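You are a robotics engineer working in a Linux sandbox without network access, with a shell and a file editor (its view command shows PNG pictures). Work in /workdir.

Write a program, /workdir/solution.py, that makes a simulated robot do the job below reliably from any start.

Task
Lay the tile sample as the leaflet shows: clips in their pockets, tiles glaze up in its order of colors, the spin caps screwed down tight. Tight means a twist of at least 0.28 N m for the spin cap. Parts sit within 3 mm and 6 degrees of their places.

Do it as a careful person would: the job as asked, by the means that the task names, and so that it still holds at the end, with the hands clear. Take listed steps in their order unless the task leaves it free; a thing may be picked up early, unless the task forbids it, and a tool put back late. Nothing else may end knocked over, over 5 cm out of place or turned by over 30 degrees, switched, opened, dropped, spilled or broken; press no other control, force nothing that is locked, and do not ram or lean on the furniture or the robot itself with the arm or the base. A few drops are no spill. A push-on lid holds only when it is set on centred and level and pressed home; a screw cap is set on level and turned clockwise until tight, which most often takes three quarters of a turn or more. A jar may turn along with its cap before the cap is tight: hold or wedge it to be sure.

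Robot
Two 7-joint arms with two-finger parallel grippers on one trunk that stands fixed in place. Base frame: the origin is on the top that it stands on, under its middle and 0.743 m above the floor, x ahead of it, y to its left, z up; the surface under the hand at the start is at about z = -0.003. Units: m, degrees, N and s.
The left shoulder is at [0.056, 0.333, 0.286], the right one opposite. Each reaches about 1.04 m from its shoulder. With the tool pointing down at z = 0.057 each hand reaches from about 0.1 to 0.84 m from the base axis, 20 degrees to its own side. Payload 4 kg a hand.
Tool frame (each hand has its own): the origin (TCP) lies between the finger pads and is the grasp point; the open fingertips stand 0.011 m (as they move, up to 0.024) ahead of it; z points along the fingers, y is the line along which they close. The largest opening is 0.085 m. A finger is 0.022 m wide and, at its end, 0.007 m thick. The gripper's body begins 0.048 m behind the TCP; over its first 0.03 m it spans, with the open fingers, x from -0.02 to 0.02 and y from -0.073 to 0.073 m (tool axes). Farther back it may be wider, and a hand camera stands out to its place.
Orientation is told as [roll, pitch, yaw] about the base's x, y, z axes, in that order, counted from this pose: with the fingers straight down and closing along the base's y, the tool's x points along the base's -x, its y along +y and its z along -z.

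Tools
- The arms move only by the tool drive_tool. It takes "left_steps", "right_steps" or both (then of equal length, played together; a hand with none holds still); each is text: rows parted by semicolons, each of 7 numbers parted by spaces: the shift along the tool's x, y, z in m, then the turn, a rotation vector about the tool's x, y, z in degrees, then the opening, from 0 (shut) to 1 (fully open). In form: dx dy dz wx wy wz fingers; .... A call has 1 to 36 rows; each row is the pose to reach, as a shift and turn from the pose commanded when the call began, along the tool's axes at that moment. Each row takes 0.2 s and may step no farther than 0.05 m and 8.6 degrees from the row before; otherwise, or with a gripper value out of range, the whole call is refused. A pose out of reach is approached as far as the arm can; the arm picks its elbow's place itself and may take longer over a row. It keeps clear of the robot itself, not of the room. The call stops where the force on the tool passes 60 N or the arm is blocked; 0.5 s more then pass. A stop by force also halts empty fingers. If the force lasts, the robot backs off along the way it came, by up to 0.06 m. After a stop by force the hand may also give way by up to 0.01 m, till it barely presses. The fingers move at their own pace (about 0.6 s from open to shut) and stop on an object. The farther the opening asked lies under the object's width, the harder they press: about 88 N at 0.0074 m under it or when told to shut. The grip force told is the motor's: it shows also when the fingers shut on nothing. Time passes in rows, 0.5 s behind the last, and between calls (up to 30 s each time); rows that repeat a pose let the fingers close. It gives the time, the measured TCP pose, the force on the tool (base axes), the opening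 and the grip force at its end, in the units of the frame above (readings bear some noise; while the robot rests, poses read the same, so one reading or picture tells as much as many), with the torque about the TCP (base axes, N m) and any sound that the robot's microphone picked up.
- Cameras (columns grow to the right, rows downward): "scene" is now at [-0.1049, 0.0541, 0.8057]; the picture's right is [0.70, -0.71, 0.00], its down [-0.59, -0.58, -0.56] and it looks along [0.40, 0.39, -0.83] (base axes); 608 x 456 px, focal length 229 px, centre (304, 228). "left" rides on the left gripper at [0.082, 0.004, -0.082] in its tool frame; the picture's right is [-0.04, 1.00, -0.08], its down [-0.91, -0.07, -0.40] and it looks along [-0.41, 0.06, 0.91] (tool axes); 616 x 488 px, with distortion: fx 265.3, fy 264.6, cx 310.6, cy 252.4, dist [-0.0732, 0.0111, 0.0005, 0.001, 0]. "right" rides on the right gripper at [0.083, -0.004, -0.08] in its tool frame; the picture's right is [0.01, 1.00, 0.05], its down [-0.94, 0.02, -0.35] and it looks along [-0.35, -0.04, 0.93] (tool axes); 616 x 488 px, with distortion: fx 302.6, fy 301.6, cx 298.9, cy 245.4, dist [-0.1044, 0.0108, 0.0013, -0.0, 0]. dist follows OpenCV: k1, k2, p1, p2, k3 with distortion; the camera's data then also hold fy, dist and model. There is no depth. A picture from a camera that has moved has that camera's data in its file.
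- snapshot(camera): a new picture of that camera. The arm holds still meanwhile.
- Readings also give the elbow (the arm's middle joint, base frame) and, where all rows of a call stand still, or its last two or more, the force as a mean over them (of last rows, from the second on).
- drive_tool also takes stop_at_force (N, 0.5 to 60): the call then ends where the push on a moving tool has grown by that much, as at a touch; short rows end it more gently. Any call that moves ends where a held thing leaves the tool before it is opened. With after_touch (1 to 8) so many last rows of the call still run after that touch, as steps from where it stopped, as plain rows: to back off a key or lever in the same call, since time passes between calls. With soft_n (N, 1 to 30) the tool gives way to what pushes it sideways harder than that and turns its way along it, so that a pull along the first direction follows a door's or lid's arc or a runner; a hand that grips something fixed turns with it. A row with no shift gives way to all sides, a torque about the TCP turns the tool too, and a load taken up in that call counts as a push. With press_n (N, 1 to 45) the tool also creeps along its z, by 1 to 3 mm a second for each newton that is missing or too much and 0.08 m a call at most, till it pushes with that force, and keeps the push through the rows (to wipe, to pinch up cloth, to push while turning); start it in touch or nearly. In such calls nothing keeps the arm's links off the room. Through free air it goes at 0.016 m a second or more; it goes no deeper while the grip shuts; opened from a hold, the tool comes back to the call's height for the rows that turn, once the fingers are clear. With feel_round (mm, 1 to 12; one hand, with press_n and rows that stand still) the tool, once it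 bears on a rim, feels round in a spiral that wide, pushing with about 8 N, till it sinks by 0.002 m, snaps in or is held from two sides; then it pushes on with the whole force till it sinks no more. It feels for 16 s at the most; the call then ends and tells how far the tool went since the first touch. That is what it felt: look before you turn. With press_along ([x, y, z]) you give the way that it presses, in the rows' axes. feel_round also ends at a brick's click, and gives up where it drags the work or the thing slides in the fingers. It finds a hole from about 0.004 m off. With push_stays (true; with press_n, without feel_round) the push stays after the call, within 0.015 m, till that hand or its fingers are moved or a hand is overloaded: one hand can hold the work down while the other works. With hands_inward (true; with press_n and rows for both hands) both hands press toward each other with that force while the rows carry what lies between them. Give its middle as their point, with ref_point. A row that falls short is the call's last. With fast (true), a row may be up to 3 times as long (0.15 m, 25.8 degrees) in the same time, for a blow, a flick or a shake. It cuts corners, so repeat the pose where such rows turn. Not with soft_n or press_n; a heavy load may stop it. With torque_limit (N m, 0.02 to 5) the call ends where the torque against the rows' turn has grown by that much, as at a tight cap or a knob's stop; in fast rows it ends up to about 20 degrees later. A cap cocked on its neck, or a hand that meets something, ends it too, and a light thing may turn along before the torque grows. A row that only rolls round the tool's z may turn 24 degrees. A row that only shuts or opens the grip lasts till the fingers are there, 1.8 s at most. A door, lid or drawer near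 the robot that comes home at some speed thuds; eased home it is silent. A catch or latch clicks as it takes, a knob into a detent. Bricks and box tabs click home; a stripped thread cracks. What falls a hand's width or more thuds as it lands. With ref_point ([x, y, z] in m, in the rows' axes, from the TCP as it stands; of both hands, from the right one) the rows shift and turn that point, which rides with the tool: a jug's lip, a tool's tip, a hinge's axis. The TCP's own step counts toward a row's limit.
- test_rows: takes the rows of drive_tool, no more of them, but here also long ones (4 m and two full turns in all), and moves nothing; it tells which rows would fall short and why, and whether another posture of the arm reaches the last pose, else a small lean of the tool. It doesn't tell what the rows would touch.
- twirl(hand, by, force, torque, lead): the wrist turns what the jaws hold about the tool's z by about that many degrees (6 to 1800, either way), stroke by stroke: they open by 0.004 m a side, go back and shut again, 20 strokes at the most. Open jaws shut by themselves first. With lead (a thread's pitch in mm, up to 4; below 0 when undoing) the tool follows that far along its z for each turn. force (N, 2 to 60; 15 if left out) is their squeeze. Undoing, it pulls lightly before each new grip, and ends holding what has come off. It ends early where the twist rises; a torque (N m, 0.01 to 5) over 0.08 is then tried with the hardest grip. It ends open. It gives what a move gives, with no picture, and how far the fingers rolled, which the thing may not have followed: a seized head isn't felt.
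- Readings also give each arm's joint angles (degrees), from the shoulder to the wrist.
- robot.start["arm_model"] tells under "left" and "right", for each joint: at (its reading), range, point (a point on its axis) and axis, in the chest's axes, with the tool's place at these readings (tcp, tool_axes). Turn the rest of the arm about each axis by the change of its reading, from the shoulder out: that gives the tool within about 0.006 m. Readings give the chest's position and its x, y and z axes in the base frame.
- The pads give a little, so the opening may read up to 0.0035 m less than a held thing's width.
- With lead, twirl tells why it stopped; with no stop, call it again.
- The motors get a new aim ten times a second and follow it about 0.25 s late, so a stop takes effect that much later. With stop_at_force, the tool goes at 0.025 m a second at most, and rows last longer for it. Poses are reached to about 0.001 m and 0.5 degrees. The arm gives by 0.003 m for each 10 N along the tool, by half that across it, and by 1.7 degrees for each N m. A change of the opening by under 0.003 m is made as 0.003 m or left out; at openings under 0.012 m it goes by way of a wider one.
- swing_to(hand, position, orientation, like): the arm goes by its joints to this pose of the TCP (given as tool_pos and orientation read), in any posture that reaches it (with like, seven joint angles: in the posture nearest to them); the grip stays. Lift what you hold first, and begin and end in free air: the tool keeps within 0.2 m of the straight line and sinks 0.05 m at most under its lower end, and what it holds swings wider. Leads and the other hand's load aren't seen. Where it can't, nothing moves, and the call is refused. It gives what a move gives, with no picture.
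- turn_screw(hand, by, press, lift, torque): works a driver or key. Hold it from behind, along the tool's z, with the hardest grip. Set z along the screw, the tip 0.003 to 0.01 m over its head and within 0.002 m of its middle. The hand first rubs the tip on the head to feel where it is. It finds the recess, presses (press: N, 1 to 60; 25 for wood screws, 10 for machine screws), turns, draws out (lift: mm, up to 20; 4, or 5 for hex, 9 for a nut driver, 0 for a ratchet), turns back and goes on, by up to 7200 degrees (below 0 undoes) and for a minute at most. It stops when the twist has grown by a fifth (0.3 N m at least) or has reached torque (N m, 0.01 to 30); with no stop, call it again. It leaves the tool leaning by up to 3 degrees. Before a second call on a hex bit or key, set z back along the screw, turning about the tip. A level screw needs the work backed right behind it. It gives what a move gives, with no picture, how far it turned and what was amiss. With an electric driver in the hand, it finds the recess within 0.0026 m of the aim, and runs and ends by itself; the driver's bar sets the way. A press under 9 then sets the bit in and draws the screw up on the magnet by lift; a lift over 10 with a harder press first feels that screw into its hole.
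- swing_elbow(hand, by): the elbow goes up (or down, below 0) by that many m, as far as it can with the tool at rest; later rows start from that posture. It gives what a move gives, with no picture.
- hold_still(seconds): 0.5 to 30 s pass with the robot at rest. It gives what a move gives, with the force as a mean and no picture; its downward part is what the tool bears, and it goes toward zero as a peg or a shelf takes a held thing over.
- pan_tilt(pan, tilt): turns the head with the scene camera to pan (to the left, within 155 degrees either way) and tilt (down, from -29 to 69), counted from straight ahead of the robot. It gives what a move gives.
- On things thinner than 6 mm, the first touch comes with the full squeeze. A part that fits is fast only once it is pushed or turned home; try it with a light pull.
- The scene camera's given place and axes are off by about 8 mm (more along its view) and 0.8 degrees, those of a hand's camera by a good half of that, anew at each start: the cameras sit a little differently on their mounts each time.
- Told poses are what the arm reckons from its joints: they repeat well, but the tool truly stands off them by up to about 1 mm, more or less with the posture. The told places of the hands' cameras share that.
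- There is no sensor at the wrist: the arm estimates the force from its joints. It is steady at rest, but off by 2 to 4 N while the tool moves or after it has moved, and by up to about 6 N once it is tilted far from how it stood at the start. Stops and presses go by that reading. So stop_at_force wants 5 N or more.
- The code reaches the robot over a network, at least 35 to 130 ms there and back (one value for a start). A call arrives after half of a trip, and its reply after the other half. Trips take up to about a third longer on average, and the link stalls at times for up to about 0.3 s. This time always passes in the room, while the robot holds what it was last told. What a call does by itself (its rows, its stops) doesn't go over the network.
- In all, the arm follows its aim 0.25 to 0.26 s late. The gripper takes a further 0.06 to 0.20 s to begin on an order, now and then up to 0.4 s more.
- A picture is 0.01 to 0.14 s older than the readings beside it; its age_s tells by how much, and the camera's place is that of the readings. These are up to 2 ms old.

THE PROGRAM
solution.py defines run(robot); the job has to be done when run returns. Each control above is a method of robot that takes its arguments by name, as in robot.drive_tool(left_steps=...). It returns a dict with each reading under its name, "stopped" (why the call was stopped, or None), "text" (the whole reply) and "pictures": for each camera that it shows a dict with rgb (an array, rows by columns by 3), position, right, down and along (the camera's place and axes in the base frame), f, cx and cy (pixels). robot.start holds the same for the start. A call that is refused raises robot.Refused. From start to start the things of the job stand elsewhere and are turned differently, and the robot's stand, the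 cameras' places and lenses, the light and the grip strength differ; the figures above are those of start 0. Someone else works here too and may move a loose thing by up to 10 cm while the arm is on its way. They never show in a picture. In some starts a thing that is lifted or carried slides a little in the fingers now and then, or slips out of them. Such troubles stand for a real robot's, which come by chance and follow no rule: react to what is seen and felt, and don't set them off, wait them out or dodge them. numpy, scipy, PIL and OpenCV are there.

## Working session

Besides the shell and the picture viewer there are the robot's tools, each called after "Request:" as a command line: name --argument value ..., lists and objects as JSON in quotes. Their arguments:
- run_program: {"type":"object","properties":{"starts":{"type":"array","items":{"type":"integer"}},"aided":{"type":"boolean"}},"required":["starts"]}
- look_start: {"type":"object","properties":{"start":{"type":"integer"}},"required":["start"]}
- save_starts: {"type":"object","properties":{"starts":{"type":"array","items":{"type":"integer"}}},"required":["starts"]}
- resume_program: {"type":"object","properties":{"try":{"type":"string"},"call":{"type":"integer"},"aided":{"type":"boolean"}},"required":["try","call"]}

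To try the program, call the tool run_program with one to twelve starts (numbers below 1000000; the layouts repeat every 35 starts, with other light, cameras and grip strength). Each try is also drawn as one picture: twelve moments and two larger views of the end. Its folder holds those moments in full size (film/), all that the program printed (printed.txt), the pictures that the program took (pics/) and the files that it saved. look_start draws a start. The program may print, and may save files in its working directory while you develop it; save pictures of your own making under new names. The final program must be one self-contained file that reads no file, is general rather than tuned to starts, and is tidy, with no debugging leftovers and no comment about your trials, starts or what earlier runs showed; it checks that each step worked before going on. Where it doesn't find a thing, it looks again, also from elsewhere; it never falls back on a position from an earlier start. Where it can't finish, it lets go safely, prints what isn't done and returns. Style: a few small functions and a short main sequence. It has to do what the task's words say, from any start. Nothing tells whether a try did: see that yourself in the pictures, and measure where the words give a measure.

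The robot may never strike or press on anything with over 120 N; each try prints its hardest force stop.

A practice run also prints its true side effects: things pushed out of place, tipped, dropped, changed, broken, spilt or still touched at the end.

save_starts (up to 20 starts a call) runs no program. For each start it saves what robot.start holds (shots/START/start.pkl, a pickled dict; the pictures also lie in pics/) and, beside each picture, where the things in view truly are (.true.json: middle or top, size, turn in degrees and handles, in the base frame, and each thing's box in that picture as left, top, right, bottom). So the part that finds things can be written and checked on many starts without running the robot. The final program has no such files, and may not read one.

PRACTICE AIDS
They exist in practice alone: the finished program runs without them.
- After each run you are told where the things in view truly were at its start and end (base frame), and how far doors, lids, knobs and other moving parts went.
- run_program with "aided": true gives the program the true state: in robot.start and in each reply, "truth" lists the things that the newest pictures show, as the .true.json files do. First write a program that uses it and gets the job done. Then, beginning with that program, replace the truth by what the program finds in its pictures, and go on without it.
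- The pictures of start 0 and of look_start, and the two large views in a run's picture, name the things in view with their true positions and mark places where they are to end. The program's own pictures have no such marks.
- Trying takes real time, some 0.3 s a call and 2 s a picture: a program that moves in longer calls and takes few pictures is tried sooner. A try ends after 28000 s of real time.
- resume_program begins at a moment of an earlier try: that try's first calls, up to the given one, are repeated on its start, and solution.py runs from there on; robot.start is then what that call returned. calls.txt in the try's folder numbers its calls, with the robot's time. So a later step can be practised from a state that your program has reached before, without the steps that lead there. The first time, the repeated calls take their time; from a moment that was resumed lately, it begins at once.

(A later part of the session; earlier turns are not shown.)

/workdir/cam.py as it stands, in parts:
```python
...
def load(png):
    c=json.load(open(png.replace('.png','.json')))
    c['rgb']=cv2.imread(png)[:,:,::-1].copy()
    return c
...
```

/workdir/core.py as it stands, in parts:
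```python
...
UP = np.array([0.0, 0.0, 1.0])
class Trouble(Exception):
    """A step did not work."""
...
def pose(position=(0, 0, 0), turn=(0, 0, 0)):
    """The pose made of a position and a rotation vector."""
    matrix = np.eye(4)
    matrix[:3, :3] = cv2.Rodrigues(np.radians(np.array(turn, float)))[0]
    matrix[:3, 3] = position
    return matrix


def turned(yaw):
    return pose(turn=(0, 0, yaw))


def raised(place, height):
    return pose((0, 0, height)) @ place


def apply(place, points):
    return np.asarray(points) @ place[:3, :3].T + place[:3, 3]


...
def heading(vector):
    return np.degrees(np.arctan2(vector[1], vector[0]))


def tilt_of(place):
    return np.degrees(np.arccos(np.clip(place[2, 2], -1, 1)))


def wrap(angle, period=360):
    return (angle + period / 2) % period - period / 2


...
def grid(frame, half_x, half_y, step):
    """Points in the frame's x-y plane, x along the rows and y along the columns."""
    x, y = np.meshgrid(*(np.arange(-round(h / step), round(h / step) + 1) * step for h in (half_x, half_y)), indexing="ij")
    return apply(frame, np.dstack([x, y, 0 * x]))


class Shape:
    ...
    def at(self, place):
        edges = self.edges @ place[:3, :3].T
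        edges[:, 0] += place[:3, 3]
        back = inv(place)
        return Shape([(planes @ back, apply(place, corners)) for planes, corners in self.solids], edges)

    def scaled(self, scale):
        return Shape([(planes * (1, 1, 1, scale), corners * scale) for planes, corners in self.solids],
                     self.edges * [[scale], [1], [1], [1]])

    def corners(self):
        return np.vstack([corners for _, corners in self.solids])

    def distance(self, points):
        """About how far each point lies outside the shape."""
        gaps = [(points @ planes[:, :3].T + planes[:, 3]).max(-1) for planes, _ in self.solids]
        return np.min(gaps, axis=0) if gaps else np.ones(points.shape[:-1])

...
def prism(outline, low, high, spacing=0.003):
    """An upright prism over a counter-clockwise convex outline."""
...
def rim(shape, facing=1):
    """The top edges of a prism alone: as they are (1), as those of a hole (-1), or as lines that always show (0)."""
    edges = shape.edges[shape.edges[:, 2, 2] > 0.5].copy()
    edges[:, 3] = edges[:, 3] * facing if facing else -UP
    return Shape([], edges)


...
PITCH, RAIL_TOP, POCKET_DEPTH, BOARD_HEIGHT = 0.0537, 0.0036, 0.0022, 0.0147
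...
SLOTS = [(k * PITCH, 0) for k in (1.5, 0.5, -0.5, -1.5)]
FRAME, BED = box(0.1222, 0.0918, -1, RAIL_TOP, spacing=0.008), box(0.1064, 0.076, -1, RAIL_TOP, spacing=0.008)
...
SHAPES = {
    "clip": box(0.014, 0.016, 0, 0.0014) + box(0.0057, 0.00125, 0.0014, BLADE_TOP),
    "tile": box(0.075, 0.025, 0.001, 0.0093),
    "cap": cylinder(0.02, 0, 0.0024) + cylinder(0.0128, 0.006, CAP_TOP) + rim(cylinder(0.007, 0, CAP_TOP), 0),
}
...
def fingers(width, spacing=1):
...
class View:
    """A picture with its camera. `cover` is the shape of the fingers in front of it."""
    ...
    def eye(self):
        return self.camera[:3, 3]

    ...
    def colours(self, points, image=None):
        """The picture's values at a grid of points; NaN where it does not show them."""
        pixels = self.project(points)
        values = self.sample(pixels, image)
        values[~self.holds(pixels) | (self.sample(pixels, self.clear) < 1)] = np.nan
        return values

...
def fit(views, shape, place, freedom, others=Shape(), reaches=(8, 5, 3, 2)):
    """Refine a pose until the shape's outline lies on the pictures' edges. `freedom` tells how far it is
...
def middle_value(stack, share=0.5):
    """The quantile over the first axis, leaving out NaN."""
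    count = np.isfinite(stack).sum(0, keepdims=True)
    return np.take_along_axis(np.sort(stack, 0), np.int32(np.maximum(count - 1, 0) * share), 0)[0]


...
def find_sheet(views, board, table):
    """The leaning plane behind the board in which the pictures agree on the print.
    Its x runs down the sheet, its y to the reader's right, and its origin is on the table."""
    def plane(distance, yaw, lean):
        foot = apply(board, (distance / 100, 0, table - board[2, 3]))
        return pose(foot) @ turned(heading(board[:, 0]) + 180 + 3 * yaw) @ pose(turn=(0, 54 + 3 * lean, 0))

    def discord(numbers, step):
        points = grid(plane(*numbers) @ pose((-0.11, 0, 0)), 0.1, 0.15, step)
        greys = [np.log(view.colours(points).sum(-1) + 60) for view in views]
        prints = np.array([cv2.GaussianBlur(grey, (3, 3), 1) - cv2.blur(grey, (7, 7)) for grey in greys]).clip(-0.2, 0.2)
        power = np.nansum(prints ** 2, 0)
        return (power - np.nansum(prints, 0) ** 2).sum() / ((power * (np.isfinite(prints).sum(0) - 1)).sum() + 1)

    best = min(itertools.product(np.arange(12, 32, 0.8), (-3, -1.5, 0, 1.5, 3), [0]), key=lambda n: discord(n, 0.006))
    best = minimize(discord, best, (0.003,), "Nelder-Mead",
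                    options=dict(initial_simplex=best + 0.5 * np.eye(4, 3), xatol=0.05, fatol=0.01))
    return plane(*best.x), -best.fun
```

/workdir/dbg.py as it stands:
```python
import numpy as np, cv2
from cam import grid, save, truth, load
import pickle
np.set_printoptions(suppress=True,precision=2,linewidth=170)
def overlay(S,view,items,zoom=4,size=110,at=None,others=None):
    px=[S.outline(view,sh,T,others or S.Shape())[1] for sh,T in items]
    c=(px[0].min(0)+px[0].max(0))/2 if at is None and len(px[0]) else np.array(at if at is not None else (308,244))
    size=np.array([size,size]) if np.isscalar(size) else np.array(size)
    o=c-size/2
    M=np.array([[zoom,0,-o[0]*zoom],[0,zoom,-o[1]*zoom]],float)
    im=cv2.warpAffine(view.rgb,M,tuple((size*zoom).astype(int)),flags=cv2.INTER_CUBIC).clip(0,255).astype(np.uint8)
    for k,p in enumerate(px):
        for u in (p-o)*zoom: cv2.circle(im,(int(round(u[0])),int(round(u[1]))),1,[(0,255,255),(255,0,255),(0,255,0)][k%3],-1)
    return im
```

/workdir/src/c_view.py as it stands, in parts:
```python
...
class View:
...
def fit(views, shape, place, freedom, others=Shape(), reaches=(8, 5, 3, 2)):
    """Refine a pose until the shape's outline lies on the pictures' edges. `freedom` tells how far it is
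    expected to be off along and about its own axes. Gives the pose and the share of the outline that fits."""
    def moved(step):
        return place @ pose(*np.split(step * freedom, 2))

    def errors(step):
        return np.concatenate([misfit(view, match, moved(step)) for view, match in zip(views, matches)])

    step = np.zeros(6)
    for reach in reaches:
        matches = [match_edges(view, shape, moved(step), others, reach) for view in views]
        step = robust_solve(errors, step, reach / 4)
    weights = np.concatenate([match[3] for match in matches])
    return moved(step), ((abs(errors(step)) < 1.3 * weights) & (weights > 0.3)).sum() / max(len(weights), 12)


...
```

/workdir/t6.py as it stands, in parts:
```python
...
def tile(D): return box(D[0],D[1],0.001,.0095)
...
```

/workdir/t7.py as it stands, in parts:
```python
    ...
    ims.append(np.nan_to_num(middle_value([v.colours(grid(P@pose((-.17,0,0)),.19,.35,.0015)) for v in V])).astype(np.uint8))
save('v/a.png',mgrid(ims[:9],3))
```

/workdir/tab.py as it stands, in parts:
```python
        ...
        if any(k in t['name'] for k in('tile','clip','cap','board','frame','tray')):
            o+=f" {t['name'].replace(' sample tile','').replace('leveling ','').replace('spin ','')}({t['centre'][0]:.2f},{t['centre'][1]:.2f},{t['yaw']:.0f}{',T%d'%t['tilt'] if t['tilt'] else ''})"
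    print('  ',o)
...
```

View /workdir/v/a.png

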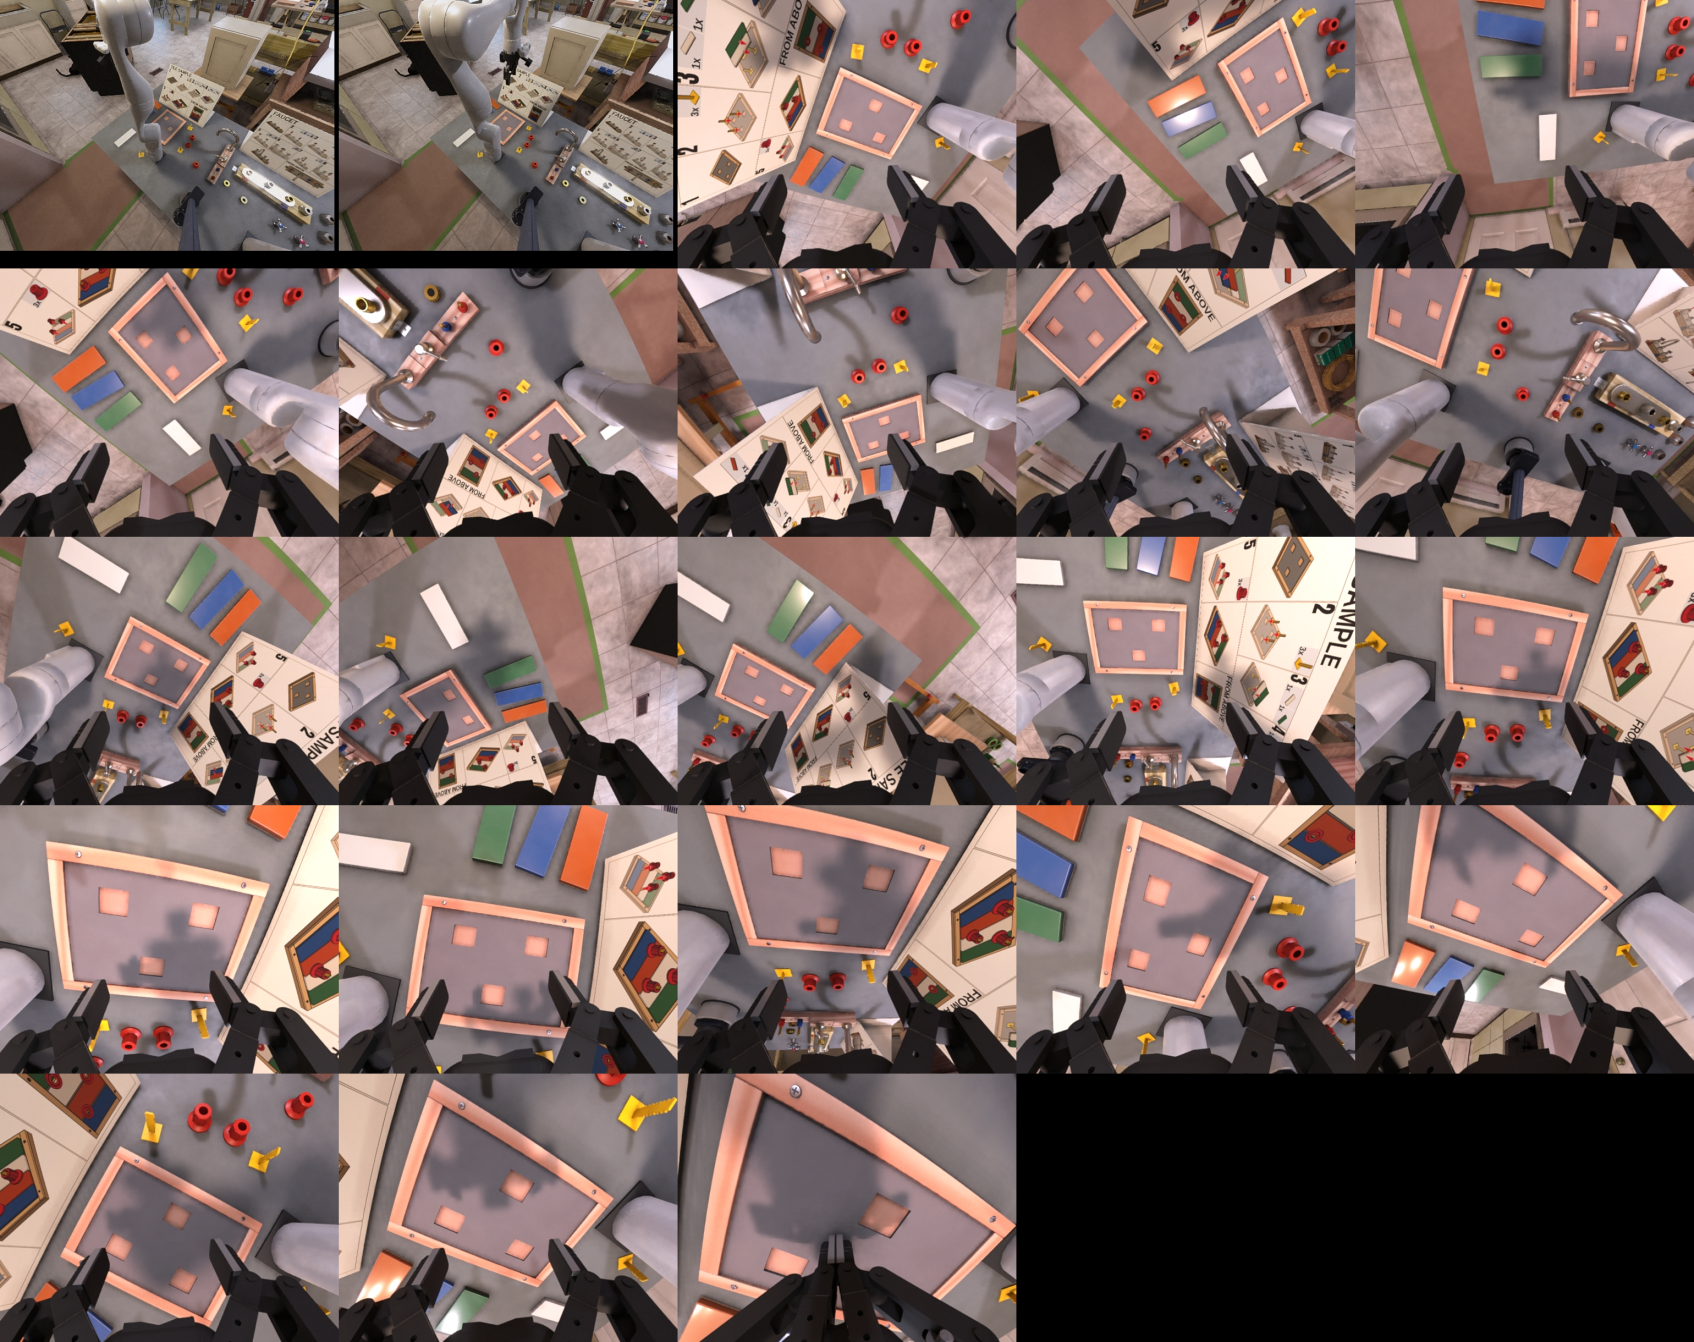

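```bash
cd /workdir && python - <<'EOF'
s=open('src/c_view.py').read()
s=s.replace('''    weights = np.concatenate([match[3] for match in matches])
    return moved(step), ((abs(errors(step)) < 1.3 * weights) & (weights > 0.3)).sum() / max(len(weights), 12)
''','''    return moved(step), share_fitted(errors(step), matches)


def share_fitted(errors, matches):
    weights = np.concatenate([match[3] for match in matches])
    return ((abs(errors) < 1.3 * weights) & (weights > 0.3)).sum() / max(len(weights), 12)
''')
open('src/c_view.py','w').write(s)
EOF
cat src/[a-d]_*.py > core.py; python t7.py
```

```text
0 0.91 1.00 1.00 s 1.079 1.078 true 1.080 z-touch -3.9 -0.6 table -1.2 [ 3.   4.5 -1.9] [ 0.1 -0.2 -0.1] sheet 0.97 60.3 2.6 0.2 0.9
1 0.94 1.00 1.00 s 1.021 1.022 true 1.020 z-touch 6.9 -0.8 table -1.1 [-0.8 -0.   8.6] [ 0.1  0.  -0. ] sheet 0.96 60.1 2.5 0.2 0.6
3 0.89 1.00 1.00 s 1.047 1.047 true 1.047 z-touch -1.2 -0.2 table -0.5 [-2.2  1.5 -2.4] [-0.3 -0.1  0. ] sheet 0.75 51.7 2.5 0.2 0.7
5 0.86 1.00 1.00 s 1.003 1.002 true 1.000 z-touch 4.4 -0.5 table -0.2 [ 7.8 -0.1  7.2] [-0.1  0.1 -0.1] sheet 0.89 59.5 2.5 0.2 0.9
8 0.84 1.00 1.00 s 0.981 0.981 true 0.980 z-touch -3.2 -1.1 table -0.9 [ 1.4 -0.9 -6.2] [ 0.1 -0.4 -0.1] sheet 0.92 58.9 2.5 0.3 0.7
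9 0.83 1.00 1.00 s 1.019 1.018 true 1.020 z-touch 1.0 0.6 table 0.8 [-5.2  1.6  2. ] [-0.5 -0.3  0.1] sheet 0.79 52.0 2.5 0.3 0.8
11 0.75 1.00 1.00 s 0.926 0.926 true 0.927 z-touch 2.8 -1.0 table -1.3 [-0.6 -6.1  2. ] [ 0.4 -0.1 -0.3] sheet 0.96 59.9 2.6 0.3 0.9
16 0.88 1.00 1.00 s 0.975 0.975 true 0.973 z-touch 4.1 -0.7 table -0.3 [-4.2  1.1  4.6] [ 0.5  0.1 -0.5] sheet 0.97 60.0 2.7 0.3 0.9
19 0.87 1.00 1.00 s 0.929 0.929 true 0.933 z-touch -5.1 -0.1 table 0.6 [ 3.3 -0.7 -8.5] [ 0.1 -0.4 -0.2] sheet 0.34 53.6 2.8 0.3 0.7
21 0.90 1.00 1.00 s 1.044 1.043 true 1.040 z-touch 0.4 -0.1 table -0.7 [3.  4.6 2. ] [0.  0.1 0.1] sheet 0.97 58.6 2.6 0.3 0.8
24 0.86 1.00 1.00 s 0.951 0.951 true 0.947 z-touch -2.1 -1.6 table -1.6 [-0.8 -1.7 -1.5] [ 0.4  0.2 -0.2] sheet 0.88 58.4 2.7 0.3 0.8
30 0.85 1.00 1.00 s 0.952 0.951 true 0.953 z-touch -4.9 -0.0 table -0.5 [ 3.5 -1.1 -6.8] [ 0.  -0.7 -0.2] sheet 0.97 60.1 2.7 0.3 1.1
32 0.89 1.00 1.00 s 0.933 0.932 true 0.933 z-touch -6.5 -0.7 table -0.2 [ 0.2  1.8 -5.7] [-0.   0.7 -0.3] sheet 0.11 59.8 2.8 0.3 0.9
33 0.87 1.00 1.00 s 1.013 1.012 true 1.013 z-touch 2.5 -0.0 table -0.0 [ 4.3 -3.1  1.9] [0.3 0.3 0.2] sheet 0.98 60.0 2.7 0.3 1.0
```

```bash
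cd /workdir && sed -i 's/54 + 3 \* lean/60 + 3 * lean/; s/(-3, -1.5, 0, 1.5, 3), \[0\])/range(-4, 5), [0])/; s/xatol=0.05, fatol=0.01/xatol=0.02, fatol=0.001/' src/d_board.py && cat src/[a-d]_*.py > core.py; sed -i 's/mgrid(ims\[:9\],3)/mgrid(ims[8:],3)/' t7.py; python t7.py | sed 's/.*sheet//' | tr '\n' ';'
```

```text
 0.97 60.5 2.6 0.2 1.0; 0.97 60.2 2.5 0.2 1.0; 0.75 51.6 2.6 0.2 1.4; 0.89 59.6 2.6 0.3 1.1; 0.93 59.8 2.5 0.3 1.1; 0.86 58.5 2.5 0.2 1.3; 0.96 59.9 2.6 0.2 1.2; 0.97 60.2 2.6 0.3 1.0; 0.88 61.1 2.6 0.3 1.1; 0.97 58.7 2.6 0.3 1.1; 0.88 60.1 2.8 0.3 1.1; 0.97 60.1 2.6 0.2 1.1; 0.05 60.1 2.6 0.3 1.1; 0.98 60.0 2.7 0.3 1.4;
```

View /workdir/v/a.png

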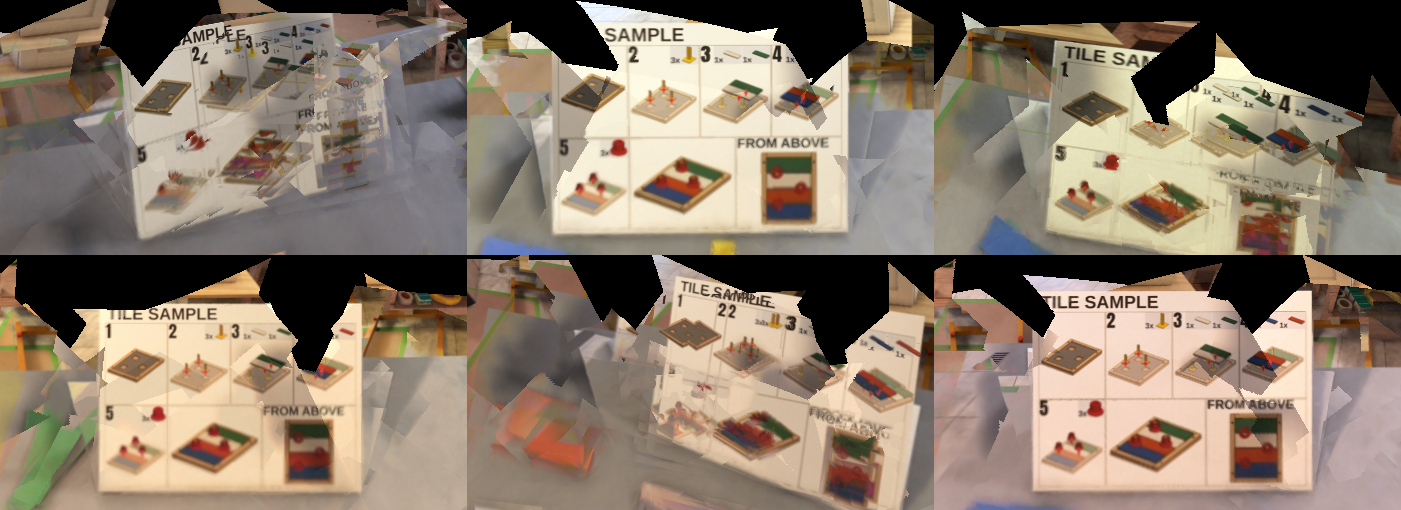

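```bash
cd /workdir && sed -i 's/cv2.blur(grey, (7, 7))/cv2.GaussianBlur(grey, (9, 9), 4)/; s/key=lambda n: discord(n, 0.006)/key=lambda n: discord(n, 0.008)/' src/d_board.py && cat src/[a-d]_*.py > core.py; python t7.py | sed 's/.*sheet//' | tr '\n' ';'; python - <<'EOF'
import pickle,glob
from core import *
for k in sorted(int(f[5:-4]) for f in glob.glob('data/*.pkl')):
    B,s,M,P=pickle.load(open(f'data/{k}.cal','rb')); D=pickle.load(open(f'data/{k}.pkl','rb'))
    t=[t for t in D['truth'] if t['name']=='tile leaflet'][0]
    L=pose(t['centre'],(0,0,t['yaw']+90)); print(k,round(s,3),t['size'],(inv(L)@P)[:3,3].round(3),round(heading(-(inv(L)@P)[:,2]),1))
EOF
```

```text
 0.98 60.0 2.6 0.2 0.7; 0.98 60.1 2.6 0.2 0.6; 0.98 60.0 2.6 0.2 0.9; 0.97 60.1 2.7 0.3 0.8; 0.98 60.2 2.7 0.3 0.9; 0.98 60.1 2.7 0.3 0.9; 0.98 59.9 2.7 0.3 1.0; 0.98 60.1 2.7 0.3 1.0; 0.93 60.2 2.5 0.2 0.7; 0.98 60.0 2.5 0.2 0.8; 0.98 60.0 2.5 0.2 0.9; 0.98 60.3 2.4 0.2 0.8; 0.91 60.4 2.5 0.2 0.8; 0.98 60.2 2.4 0.2 0.8;0 1.078 [0.444, 0.204, 0.281] [-0.105 -0.    -0.141] -0.2
1 1.022 [0.444, 0.204, 0.281] [-0.104 -0.001 -0.141] 0.4
3 1.047 [0.44, 0.202, 0.278] [-0.105  0.017 -0.139] -0.5
5 1.002 [0.451, 0.207, 0.285] [-0.107 -0.001 -0.143] 0.2
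8 0.981 [0.412, 0.189, 0.26] [-0.097 -0.003 -0.131] -0.3
9 1.018 [0.438, 0.201, 0.276] [-0.104  0.001 -0.138] -0.3
11 0.926 [0.436, 0.2, 0.276] [-0.104  0.001 -0.139] -0.0
16 0.975 [0.431, 0.198, 0.272] [-0.102 -0.001 -0.137] 0.2
19 0.929 [0.416, 0.191, 0.263] [-0.099  0.069 -0.131] 0.1
21 1.043 [0.444, 0.204, 0.28] [-0.106 -0.    -0.141] 0.3
24 0.951 [0.402, 0.185, 0.254] [-0.095  0.017 -0.129] -0.4
30 0.951 [0.393, 0.18, 0.248] [-0.093 -0.004 -0.125] -0.2
32 0.932 [0.404, 0.185, 0.255] [-0.095  0.094 -0.128] -0.5
33 1.012 [0.419, 0.192, 0.265] [-0.099  0.007 -0.133] 0.1
```

```bash
cd /workdir && cat > ds.py <<'EOF'
import pickle,sys,time,glob
from cam import save, grid as mgrid
from dbg import overlay
import core as S
from core import *
np.set_printoptions(suppress=True,precision=2,linewidth=200)
KS=sorted(int(f[5:-4]) for f in glob.glob('data/*.pkl'))
def kind(t): return 'tile' if 'sample' in t['name'] else 'clip' if 'leveling' in t['name'] else 'cap' if 'spin' in t['name'] else None
def load(k):
    D=pickle.load(open(f'data/{k}.pkl','rb')); B,s,M,P=pickle.load(open(f'data/{k}.cal','rb'))
    mk=lambda tag:[View(v,M,fingers(v['w']).at(v['T'])) for v in D['views'] if v['tag']==tag]
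    T=[]
    for t in D['truth']:
        if not any(u['name']==t['name'] and norm(np.subtract(u['centre'],t['centre']))<.01 for u in T): T.append(t)
    return mk('survey'),mk('calib'),B,s,P,T
EOF
python - <<'EOF'
from ds import *
R={}
for k in KS:
    V,C,B,s,P,T=load(k); z=B[2,3]-BOARD_HEIGHT*s
    G=grid(raised(B,-BOARD_HEIGHT*s),.15,.3,.005); m=middle_value([v.colours(G) for v in V])
    n=np.nanmedian(m[FRAME.scaled(s).at(B).distance(G)>.01],0); R.setdefault('n',[]).append(n)
    for t in T:
        if not kind(t): continue
        pts={'tile':[(x,0,.01) for x in(-.05,0,.05)],'clip':[(0,.01,.0014),(0,-.01,.0014)],'cap':[(.016,0,.003),(-.016,0,.003),(.01,0,.026)]}[kind(t)]
        c=np.array([v.colours(apply(pose(t['centre'][:2]+[z],(0,0,t['yaw'])),np.array([pts])*s)) for v in V])
        c=np.nanmedian(c,0)/n
        h=cv2.cvtColor(np.float32(c),cv2.COLOR_RGB2HSV)[0]; h[:,0]=wrap(h[:,0]-90)+90
        R.setdefault(t['name'],[]).extend(h)
for n,v in R.items(): print(n,np.nanpercentile(v,[0,5,50,95,100],axis=0).T.round(2).tolist())
EOF
```

```text
n [[109.85, 112.94, 141.17, 178.87, 183.79], [105.26, 107.13, 125.62, 153.55, 159.95], [88.4, 94.52, 113.79, 142.16, 146.41]]
green sample tile [[106.84, 116.33, 128.95, 148.08, 151.85], [0.18, 0.23, 0.32, 0.4, 0.42], [0.62, 0.85, 1.07, 1.2, 1.36]]
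white sample tile [[65.84, 123.85, 184.31, 227.14, 227.74], [0.02, 0.03, 0.08, 0.2, 0.28], [1.54, 1.63, 1.87, 2.28, 2.33]]
orange sample tile [[12.75, 14.11, 22.27, 26.73, 29.23], [0.62, 0.63, 0.74, 0.82, 0.83], [1.22, 1.28, 1.55, 1.77, 1.86]]
blue sample tile [[215.16, 216.68, 220.96, 227.08, 228.27], [0.43, 0.48, 0.53, 0.62, 0.63], [1.03, 1.1, 1.21, 1.56, 1.58]]
leveling clip [[42.57, 43.73, 51.38, 60.41, 66.06], [0.62, 0.66, 0.81, 0.92, 0.94], [1.14, 1.27, 1.49, 1.87, 1.98]]
spin cap [[-12.1, -7.34, 4.26, 10.81, 12.37], [0.55, 0.61, 0.7, 0.82, 0.89], [0.59, 0.89, 1.23, 1.64, 1.79]]
```

```bash
cd /workdir && cat >> src/d_board.py <<'EOF'
def read_leaflet(views, sheet):
    """The space that the leaflet takes up, and the tile colours in its plan from above, far to near."""
    step = 0.0015
    points = grid(sheet @ pose((-0.1, 0, 0)), 0.1, 0.45, step)
    page = np.nan_to_num(middle_value([view.colours(points) for view in views], 0.7))
    light = np.log(page.min(-1) + 20)
    ink = ndimage.binary_fill_holes(cv2.morphologyEx(light, cv2.MORPH_BLACKHAT, np.ones((1, 91))) > 0.4)
    _, _, blobs, _ = cv2.connectedComponentsWithStats(np.uint8(ndimage.binary_opening(ink, np.ones((17, 17)))))
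    plans = [(x, y, w, h) for x, y, w, h, area in blobs[1:] if area > 0.9 * w * h and 35 < w < 85 and 1.2 < h / w < 1.5]
    if len(plans) != 1:
        raise Trouble("the leaflet's plan cannot be read")
    x, y, w, h = plans[0]
    rows = [round(y + h * (0.5 - slot / 0.2444)) for slot, _ in SLOTS]
    colours = [np.median(page[row - 2:row + 3, x + w // 7:x + w - w // 7], (0, 1)) for row in rows]
    rise = ndimage.gaussian_filter1d(np.quantile(light[30:-6], 0.8, axis=0), 2, order=1)
    left, right = x - 5 * w + rise[max(x - 5 * w, 0):x - 2 * w].argmax() - min(x - 5 * w, 0), x + w + rise[x + w:x + 3 * w].argmin()
    width = (right - left) * step
    section = np.array([(0, 0), (-0.73, 0), (-0.23, -0.41)]) * width
    stand = prism(section, -width / 2, width / 2, 1).at(sheet @ pose((0, (left + right) * step / 2 - 0.45, 0), (90, 0, 0)))
    return stand, colours


EOF
cat > src/e_parts.py <<'EOF'
# ---------------------------------------------------------------- finding the parts

HUES = {"clip": (53, 18), "cap": (0, 15)}
COUNTS = {"tile": 4, "clip": 3, "cap": 3}
ON_LEVEL = np.array([0.003, 0.003, 0.0004, 0.01, 0.01, 4])
ANY_WAY = np.array([0.003, 0.003, 0.003, 5, 5, 5])


class Part:
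    def __init__(self, kind, place, scale):
        self.kind, self.place, self.shape, self.colour = kind, place, SHAPES[kind].scaled(scale), None

    @property
    def solid(self):
        return self.shape.at(self.place)


def consensus(values):
    """The mean over the views, held down where few of them show the point."""
    return np.nansum(values, 0) / np.maximum(np.isfinite(values).sum(0), 3)


def coloured(view, kind, neutral):
    hue, saturation, value = cv2.split(cv2.cvtColor(np.float32(view.rgb / neutral), cv2.COLOR_RGB2HSV))
    return np.float32((abs(wrap(hue - HUES[kind][0])) < HUES[kind][1]) & (saturation > 0.45) & (value > 0.3))


def tile_guesses(views, level, scale):
    """Poses on that level where the pictures show four edges that make a tile."""
    step = 0.0025
    points = grid(raised(level, 0.009 * scale), 0.45, 0.55, step)
    slopes = (np.gradient(np.log(view.colours(points) + 20), axis=(0, 1)) for view in views)
    twice = [((dx + 1j * dy) ** 2).sum(-1) / ((dx ** 2 + dy ** 2).sum(-1) + 0.003) for dx, dy in slopes]
    field = np.complex64(consensus(twice))
    lines = rim(SHAPES["tile"].scaled(scale))
    scores = []
    for yaw in range(0, 180, 3):
        spots, _, _, normals = np.moveaxis(lines.at(turned(yaw)).edges, 1, 0)
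        kernel = np.zeros((75, 75), np.complex64)
        np.add.at(kernel, tuple(np.int32(spots[:, :2] / step + 37.5).T), (normals @ (1, 1j, 0)) ** 2 / len(spots))
        scores.append(cv2.filter2D(field.real, -1, kernel.real) + cv2.filter2D(field.imag, -1, kernel.imag))
    best, yaws = np.max(scores, 0), 3 * np.argmax(scores, 0)
    peaks = (best == ndimage.maximum_filter(best, 21)) & (best > 0.42)
    return [[pose(point - 0.009 * scale * UP, (heading(level[:, 0]) + yaw) * UP)] for point, yaw in zip(points[peaks], yaws[peaks])]


def blob_guesses(views, level, kind, scale, neutral, known):
    """For each lump of the kind's colour, the likeliest poses: upright first, then fallen over."""
    shape = SHAPES[kind].scaled(scale)
    masks = [coloured(view, kind, neutral) for view in views]
    space = np.array([grid(raised(level, z), 0.45, 0.55, 0.003) for z in np.arange(0.002, 0.06, 0.004)])
    solid = np.array([consensus([view.colours(layer, mask) for view, mask in zip(views, masks)]) for layer in space]) > 0.6
    solid[solid] = known.distance(space[solid]) > 0.003
    labels, count = ndimage.label(ndimage.binary_dilation(solid.any(0)))
    for label in range(1, count + 1):
        lump = space[solid & (labels == label)]
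        if 6 < len(lump) < 2500:
            yield resting_poses(views, masks, kind, shape, lump)


def resting_poses(views, masks, kind, shape, lump):
    inside = np.vstack([0.8 * corners + 0.2 * corners.mean(0) for _, corners in shape.solids])
    for tilt in ((0, 0, 0), (108, 0, 0), (0, 108, 0) if kind == "clip" else (180, 0, 0)):
        yaws = [0] if kind == "cap" and tilt[0] != 108 else range(0, 360 if any(tilt) else 180, 15)
        places = [pose(lump.mean(0) + shift, yaw * UP) @ pose(turn=tilt) @ pose(-height * UP) for yaw in yaws
                  for height in (0.003, 0.008, 0.013, 0.02, 0.03) for shift in grid(np.eye(4), 0.004, 0.004, 0.004).reshape(-1, 3)]
        spots = np.array([apply(place, inside) for place in places])
        yield places[consensus([view.colours(spots, mask) for view, mask in zip(views, masks)]).mean(1).argmax()]


def tile_colour(views, tile):
    """The glaze's colour, from the darker side of what the views show, which leaves out its highlights."""
    colours = np.reshape([view.colours(grid(raised(tile.place, 0.009), 0.06, 0.01, 0.01)) for view in views], (-1, 3))
    return middle_value(colours, 0.3)


def find_parts(views, level, scale, neutral, fixed):
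    """All tiles, clips and caps that the views show, the surest of each kind first."""
    parts = []
    for kind, count in COUNTS.items():
        known = sum((part.solid for part in parts), fixed)
        if kind == "tile":
            guesses = [guess for z in (0, 0.008, 0.016, 0.025) for guess in tile_guesses(views, raised(level, z * scale), scale)]
        else:
            guesses = blob_guesses(views, level, kind, scale, neutral, known)
        fits = []
        for places in guesses:
            for place in places:
                fits.append(fit(views, SHAPES[kind].scaled(scale), place, ANY_WAY, known, (5, 3, 2, 2)))
                if fits[-1][1] > 0.9:
                    break
        found = []
        for place, share in sorted(fits, key=lambda entry: -entry[1]):
            part = Part(kind, place, scale)
            part.share = share
            core = part.solid.edges[:, 0] * 0.7 + part.solid.corners().mean(0) * 0.3
            if share > 0.5 and all(norm(place[:3, 3] - other.place[:3, 3]) > 0.026 for other in found) \
                    and sum((other.solid for other in found), fixed).distance(core).min() > 0:
                found.append(part)
        parts += found[:count]
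        REST.extend(found[count:])
    return parts
REST = []

EOF
cat src/[a-e]_*.py > core.py; cat > t8.py <<'EOF'
from ds import *
for k in [int(a) for a in sys.argv[1:]] or KS:
    V,C,B,s,P,T=load(k); L=raised(B,-BOARD_HEIGHT*s); t0=time.time()
    stand,cols=read_leaflet(V,P)
    t=[t for t in T if t['name']=='tile leaflet'][0]; c=apply(inv(pose(t['centre'],(0,0,t['yaw']))),stand.corners())
    G=grid(L,.15,.3,.005); m=middle_value([v.colours(G) for v in V]); n=np.nanmedian(m[FRAME.scaled(s).at(B).distance(G)>.01],0)
    S.REST.clear(); parts=find_parts(V,L,s,n,stand); out=[]
    for p in parts:
        t=min((t for t in T if kind(t)==p.kind),key=lambda t:norm(p.place[:2,3]-t['centre'][:2]))
        out.append([norm(p.place[:2,3]-t['centre'][:2])*1e3,abs(p.place[2,3]-L[2,3])*1e3,abs(wrap(heading(p.place[:,0])-t['yaw'],180))*(p.kind!='cap'),tilt_of(p.place),-p.share])
    out=np.array(out)
    print(k,len(parts),'leaf',((abs(c).max(0))*2e3).round(0),[int(cv2.cvtColor(np.float32([[x/n]]),cv2.COLOR_RGB2HSV)[0,0,0]) for x in cols],*[out[[p.kind==kk for p in parts]].max(0).round(2) for kk in COUNTS],[(p.kind,round(float(p.share),2)) for p in S.REST][:4],'%.0fs'%(time.time()-t0))
EOF
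python t8.py
```

```text
0 10 leaf [457. 214. 287.] [113, 35, 10, 218] [236.94   8.3    9.85  25.27  -0.84] [ 0.41  2.35  0.58  0.41 -0.68] [ 0.73  1.13  0.    0.4  -0.9 ] [('tile', 0.82), ('tile', 0.8), ('tile', 0.75), ('tile', 0.65)] 13s
1 10 leaf [449. 214. 286.] [124, 38, 18, 224] [ 1.13  3.46  0.56 12.98 -0.88] [ 0.72  1.92  0.61  0.49 -0.95] [ 0.98  1.18  0.    0.59 -0.92] [('tile', 0.86), ('tile', 0.69), ('tile', 0.65), ('tile', 0.54)] 11s
3 10 leaf [449. 214. 284.] [107, 34, 10, 218] [584.49   8.04   4.07  11.47  -0.84] [ 0.44  2.15  0.35  0.35 -0.91] [ 0.78  1.28  0.    0.23 -0.9 ] [('tile', 0.74), ('tile', 0.74), ('tile', 0.72), ('tile', 0.67)] 11s
5 10 leaf [455. 216. 291.] [103, 27, 8, 222] [ 0.88  4.02  0.31 11.32 -0.88] [ 0.36  1.94  0.79  0.39 -0.91] [ 0.87  1.78  0.    0.99 -0.87] [('tile', 0.8), ('tile', 0.76), ('tile', 0.66), ('tile', 0.63)] 13s
8 10 leaf [414. 196. 265.] [121, 60, 15, 217] [ 0.77  4.16  0.48 12.9  -0.91] [ 1.07  2.36  0.94  0.46 -0.88] [  1.11   9.39   0.   170.88  -0.91] [('tile', 0.81), ('tile', 0.66), ('tile', 0.62), ('tile', 0.6)] 15s
9 10 leaf [438. 210. 281.] [124, 40, 20, 228] [ 1.77  4.96  0.54 15.34 -0.82] [204.12  26.9   23.56 100.29  -0.55] [  0.72   6.01   0.   174.1   -0.69] [('tile', 0.79), ('tile', 0.64), ('tile', 0.63), ('clip', 0.53)] 15s
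11 10 leaf [439. 208. 284.] [110, 45, 17, 221] [ 1.15  4.23  0.55 12.59 -0.9 ] [ 0.66  2.16  1.04  1.45 -0.97] [ 0.71  1.56  0.    0.43 -0.89] [('tile', 0.83), ('tile', 0.68), ('tile', 0.65), ('tile', 0.5)] 13s
16 10 leaf [433. 205. 279.] [108, 35, 10, 218] [ 1.39  3.98  0.6  11.52 -0.89] [ 1.14  1.9   0.54  0.45 -0.96] [ 0.52  1.72  0.    0.46 -0.86] [('tile', 0.83), ('tile', 0.76), ('tile', 0.66), ('tile', 0.64)] 11s
19 10 leaf [419. 199. 267.] [122, 44, 20, 225] [ 1.19  3.18  0.37 14.51 -0.95] [ 0.68  2.    0.67  1.15 -0.93] [  1.82  10.45   0.   170.12  -0.91] [('tile', 0.83), ('tile', 0.68), ('tile', 0.67), ('tile', 0.55)] 13s
21 10 leaf [446. 214. 286.] [112, 32, 15, 224] [ 1.33  4.57  0.58 14.8  -0.86] [ 0.6   2.    1.02  0.88 -0.84] [ 0.87  1.53  0.    1.   -0.85] [('tile', 0.83), ('tile', 0.73), ('tile', 0.66), ('tile', 0.61)] 12s
24 10 leaf [407. 194. 262.] [113, 50, 18, 217] [ 1.04  3.23  0.45 14.12 -0.9 ] [ 1.11  2.12  0.29  0.94 -0.94] [ 1.74  1.81  0.    0.44 -0.9 ] [('tile', 0.84), ('tile', 0.72), ('tile', 0.68), ('tile', 0.67)] 13s
30 10 leaf [442. 208. 280.] [97, 33, 7, 217] [ 1.88  3.73  0.55 13.3  -0.87] [ 0.6   1.7   0.42  0.34 -0.81] [ 1.02  1.77  0.    1.33 -0.84] [('tile', 0.81), ('tile', 0.71), ('tile', 0.65), ('tile', 0.64)] 12s
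32 10 leaf [418. 199. 265.] [108, 27, 7, 220] [ 1.07  4.34  0.46 11.71 -0.89] [ 0.42  1.78  0.62  0.59 -0.91] [ 1.08  1.72  0.    1.14 -0.83] [('tile', 0.77), ('tile', 0.68), ('tile', 0.61), ('tile', 0.6)] 12s
33 10 leaf [445. 209. 281.] [108, 42, 13, 221] [ 1.34  3.92  0.43 11.61 -0.92] [ 0.92  2.23  0.26  0.66 -0.95] [ 0.91  1.34  0.    0.7  -0.87] [('tile', 0.85), ('tile', 0.65), ('tile', 0.62), ('tile', 0.52)] 13s/workdir/core.py:433: RuntimeWarning: invalid value encountered in divide
  twice = [((dx + 1j * dy) ** 2).sum(-1) / ((dx ** 2 + dy ** 2).sum(-1) + 0.003) for dx, dy in slopes]
```

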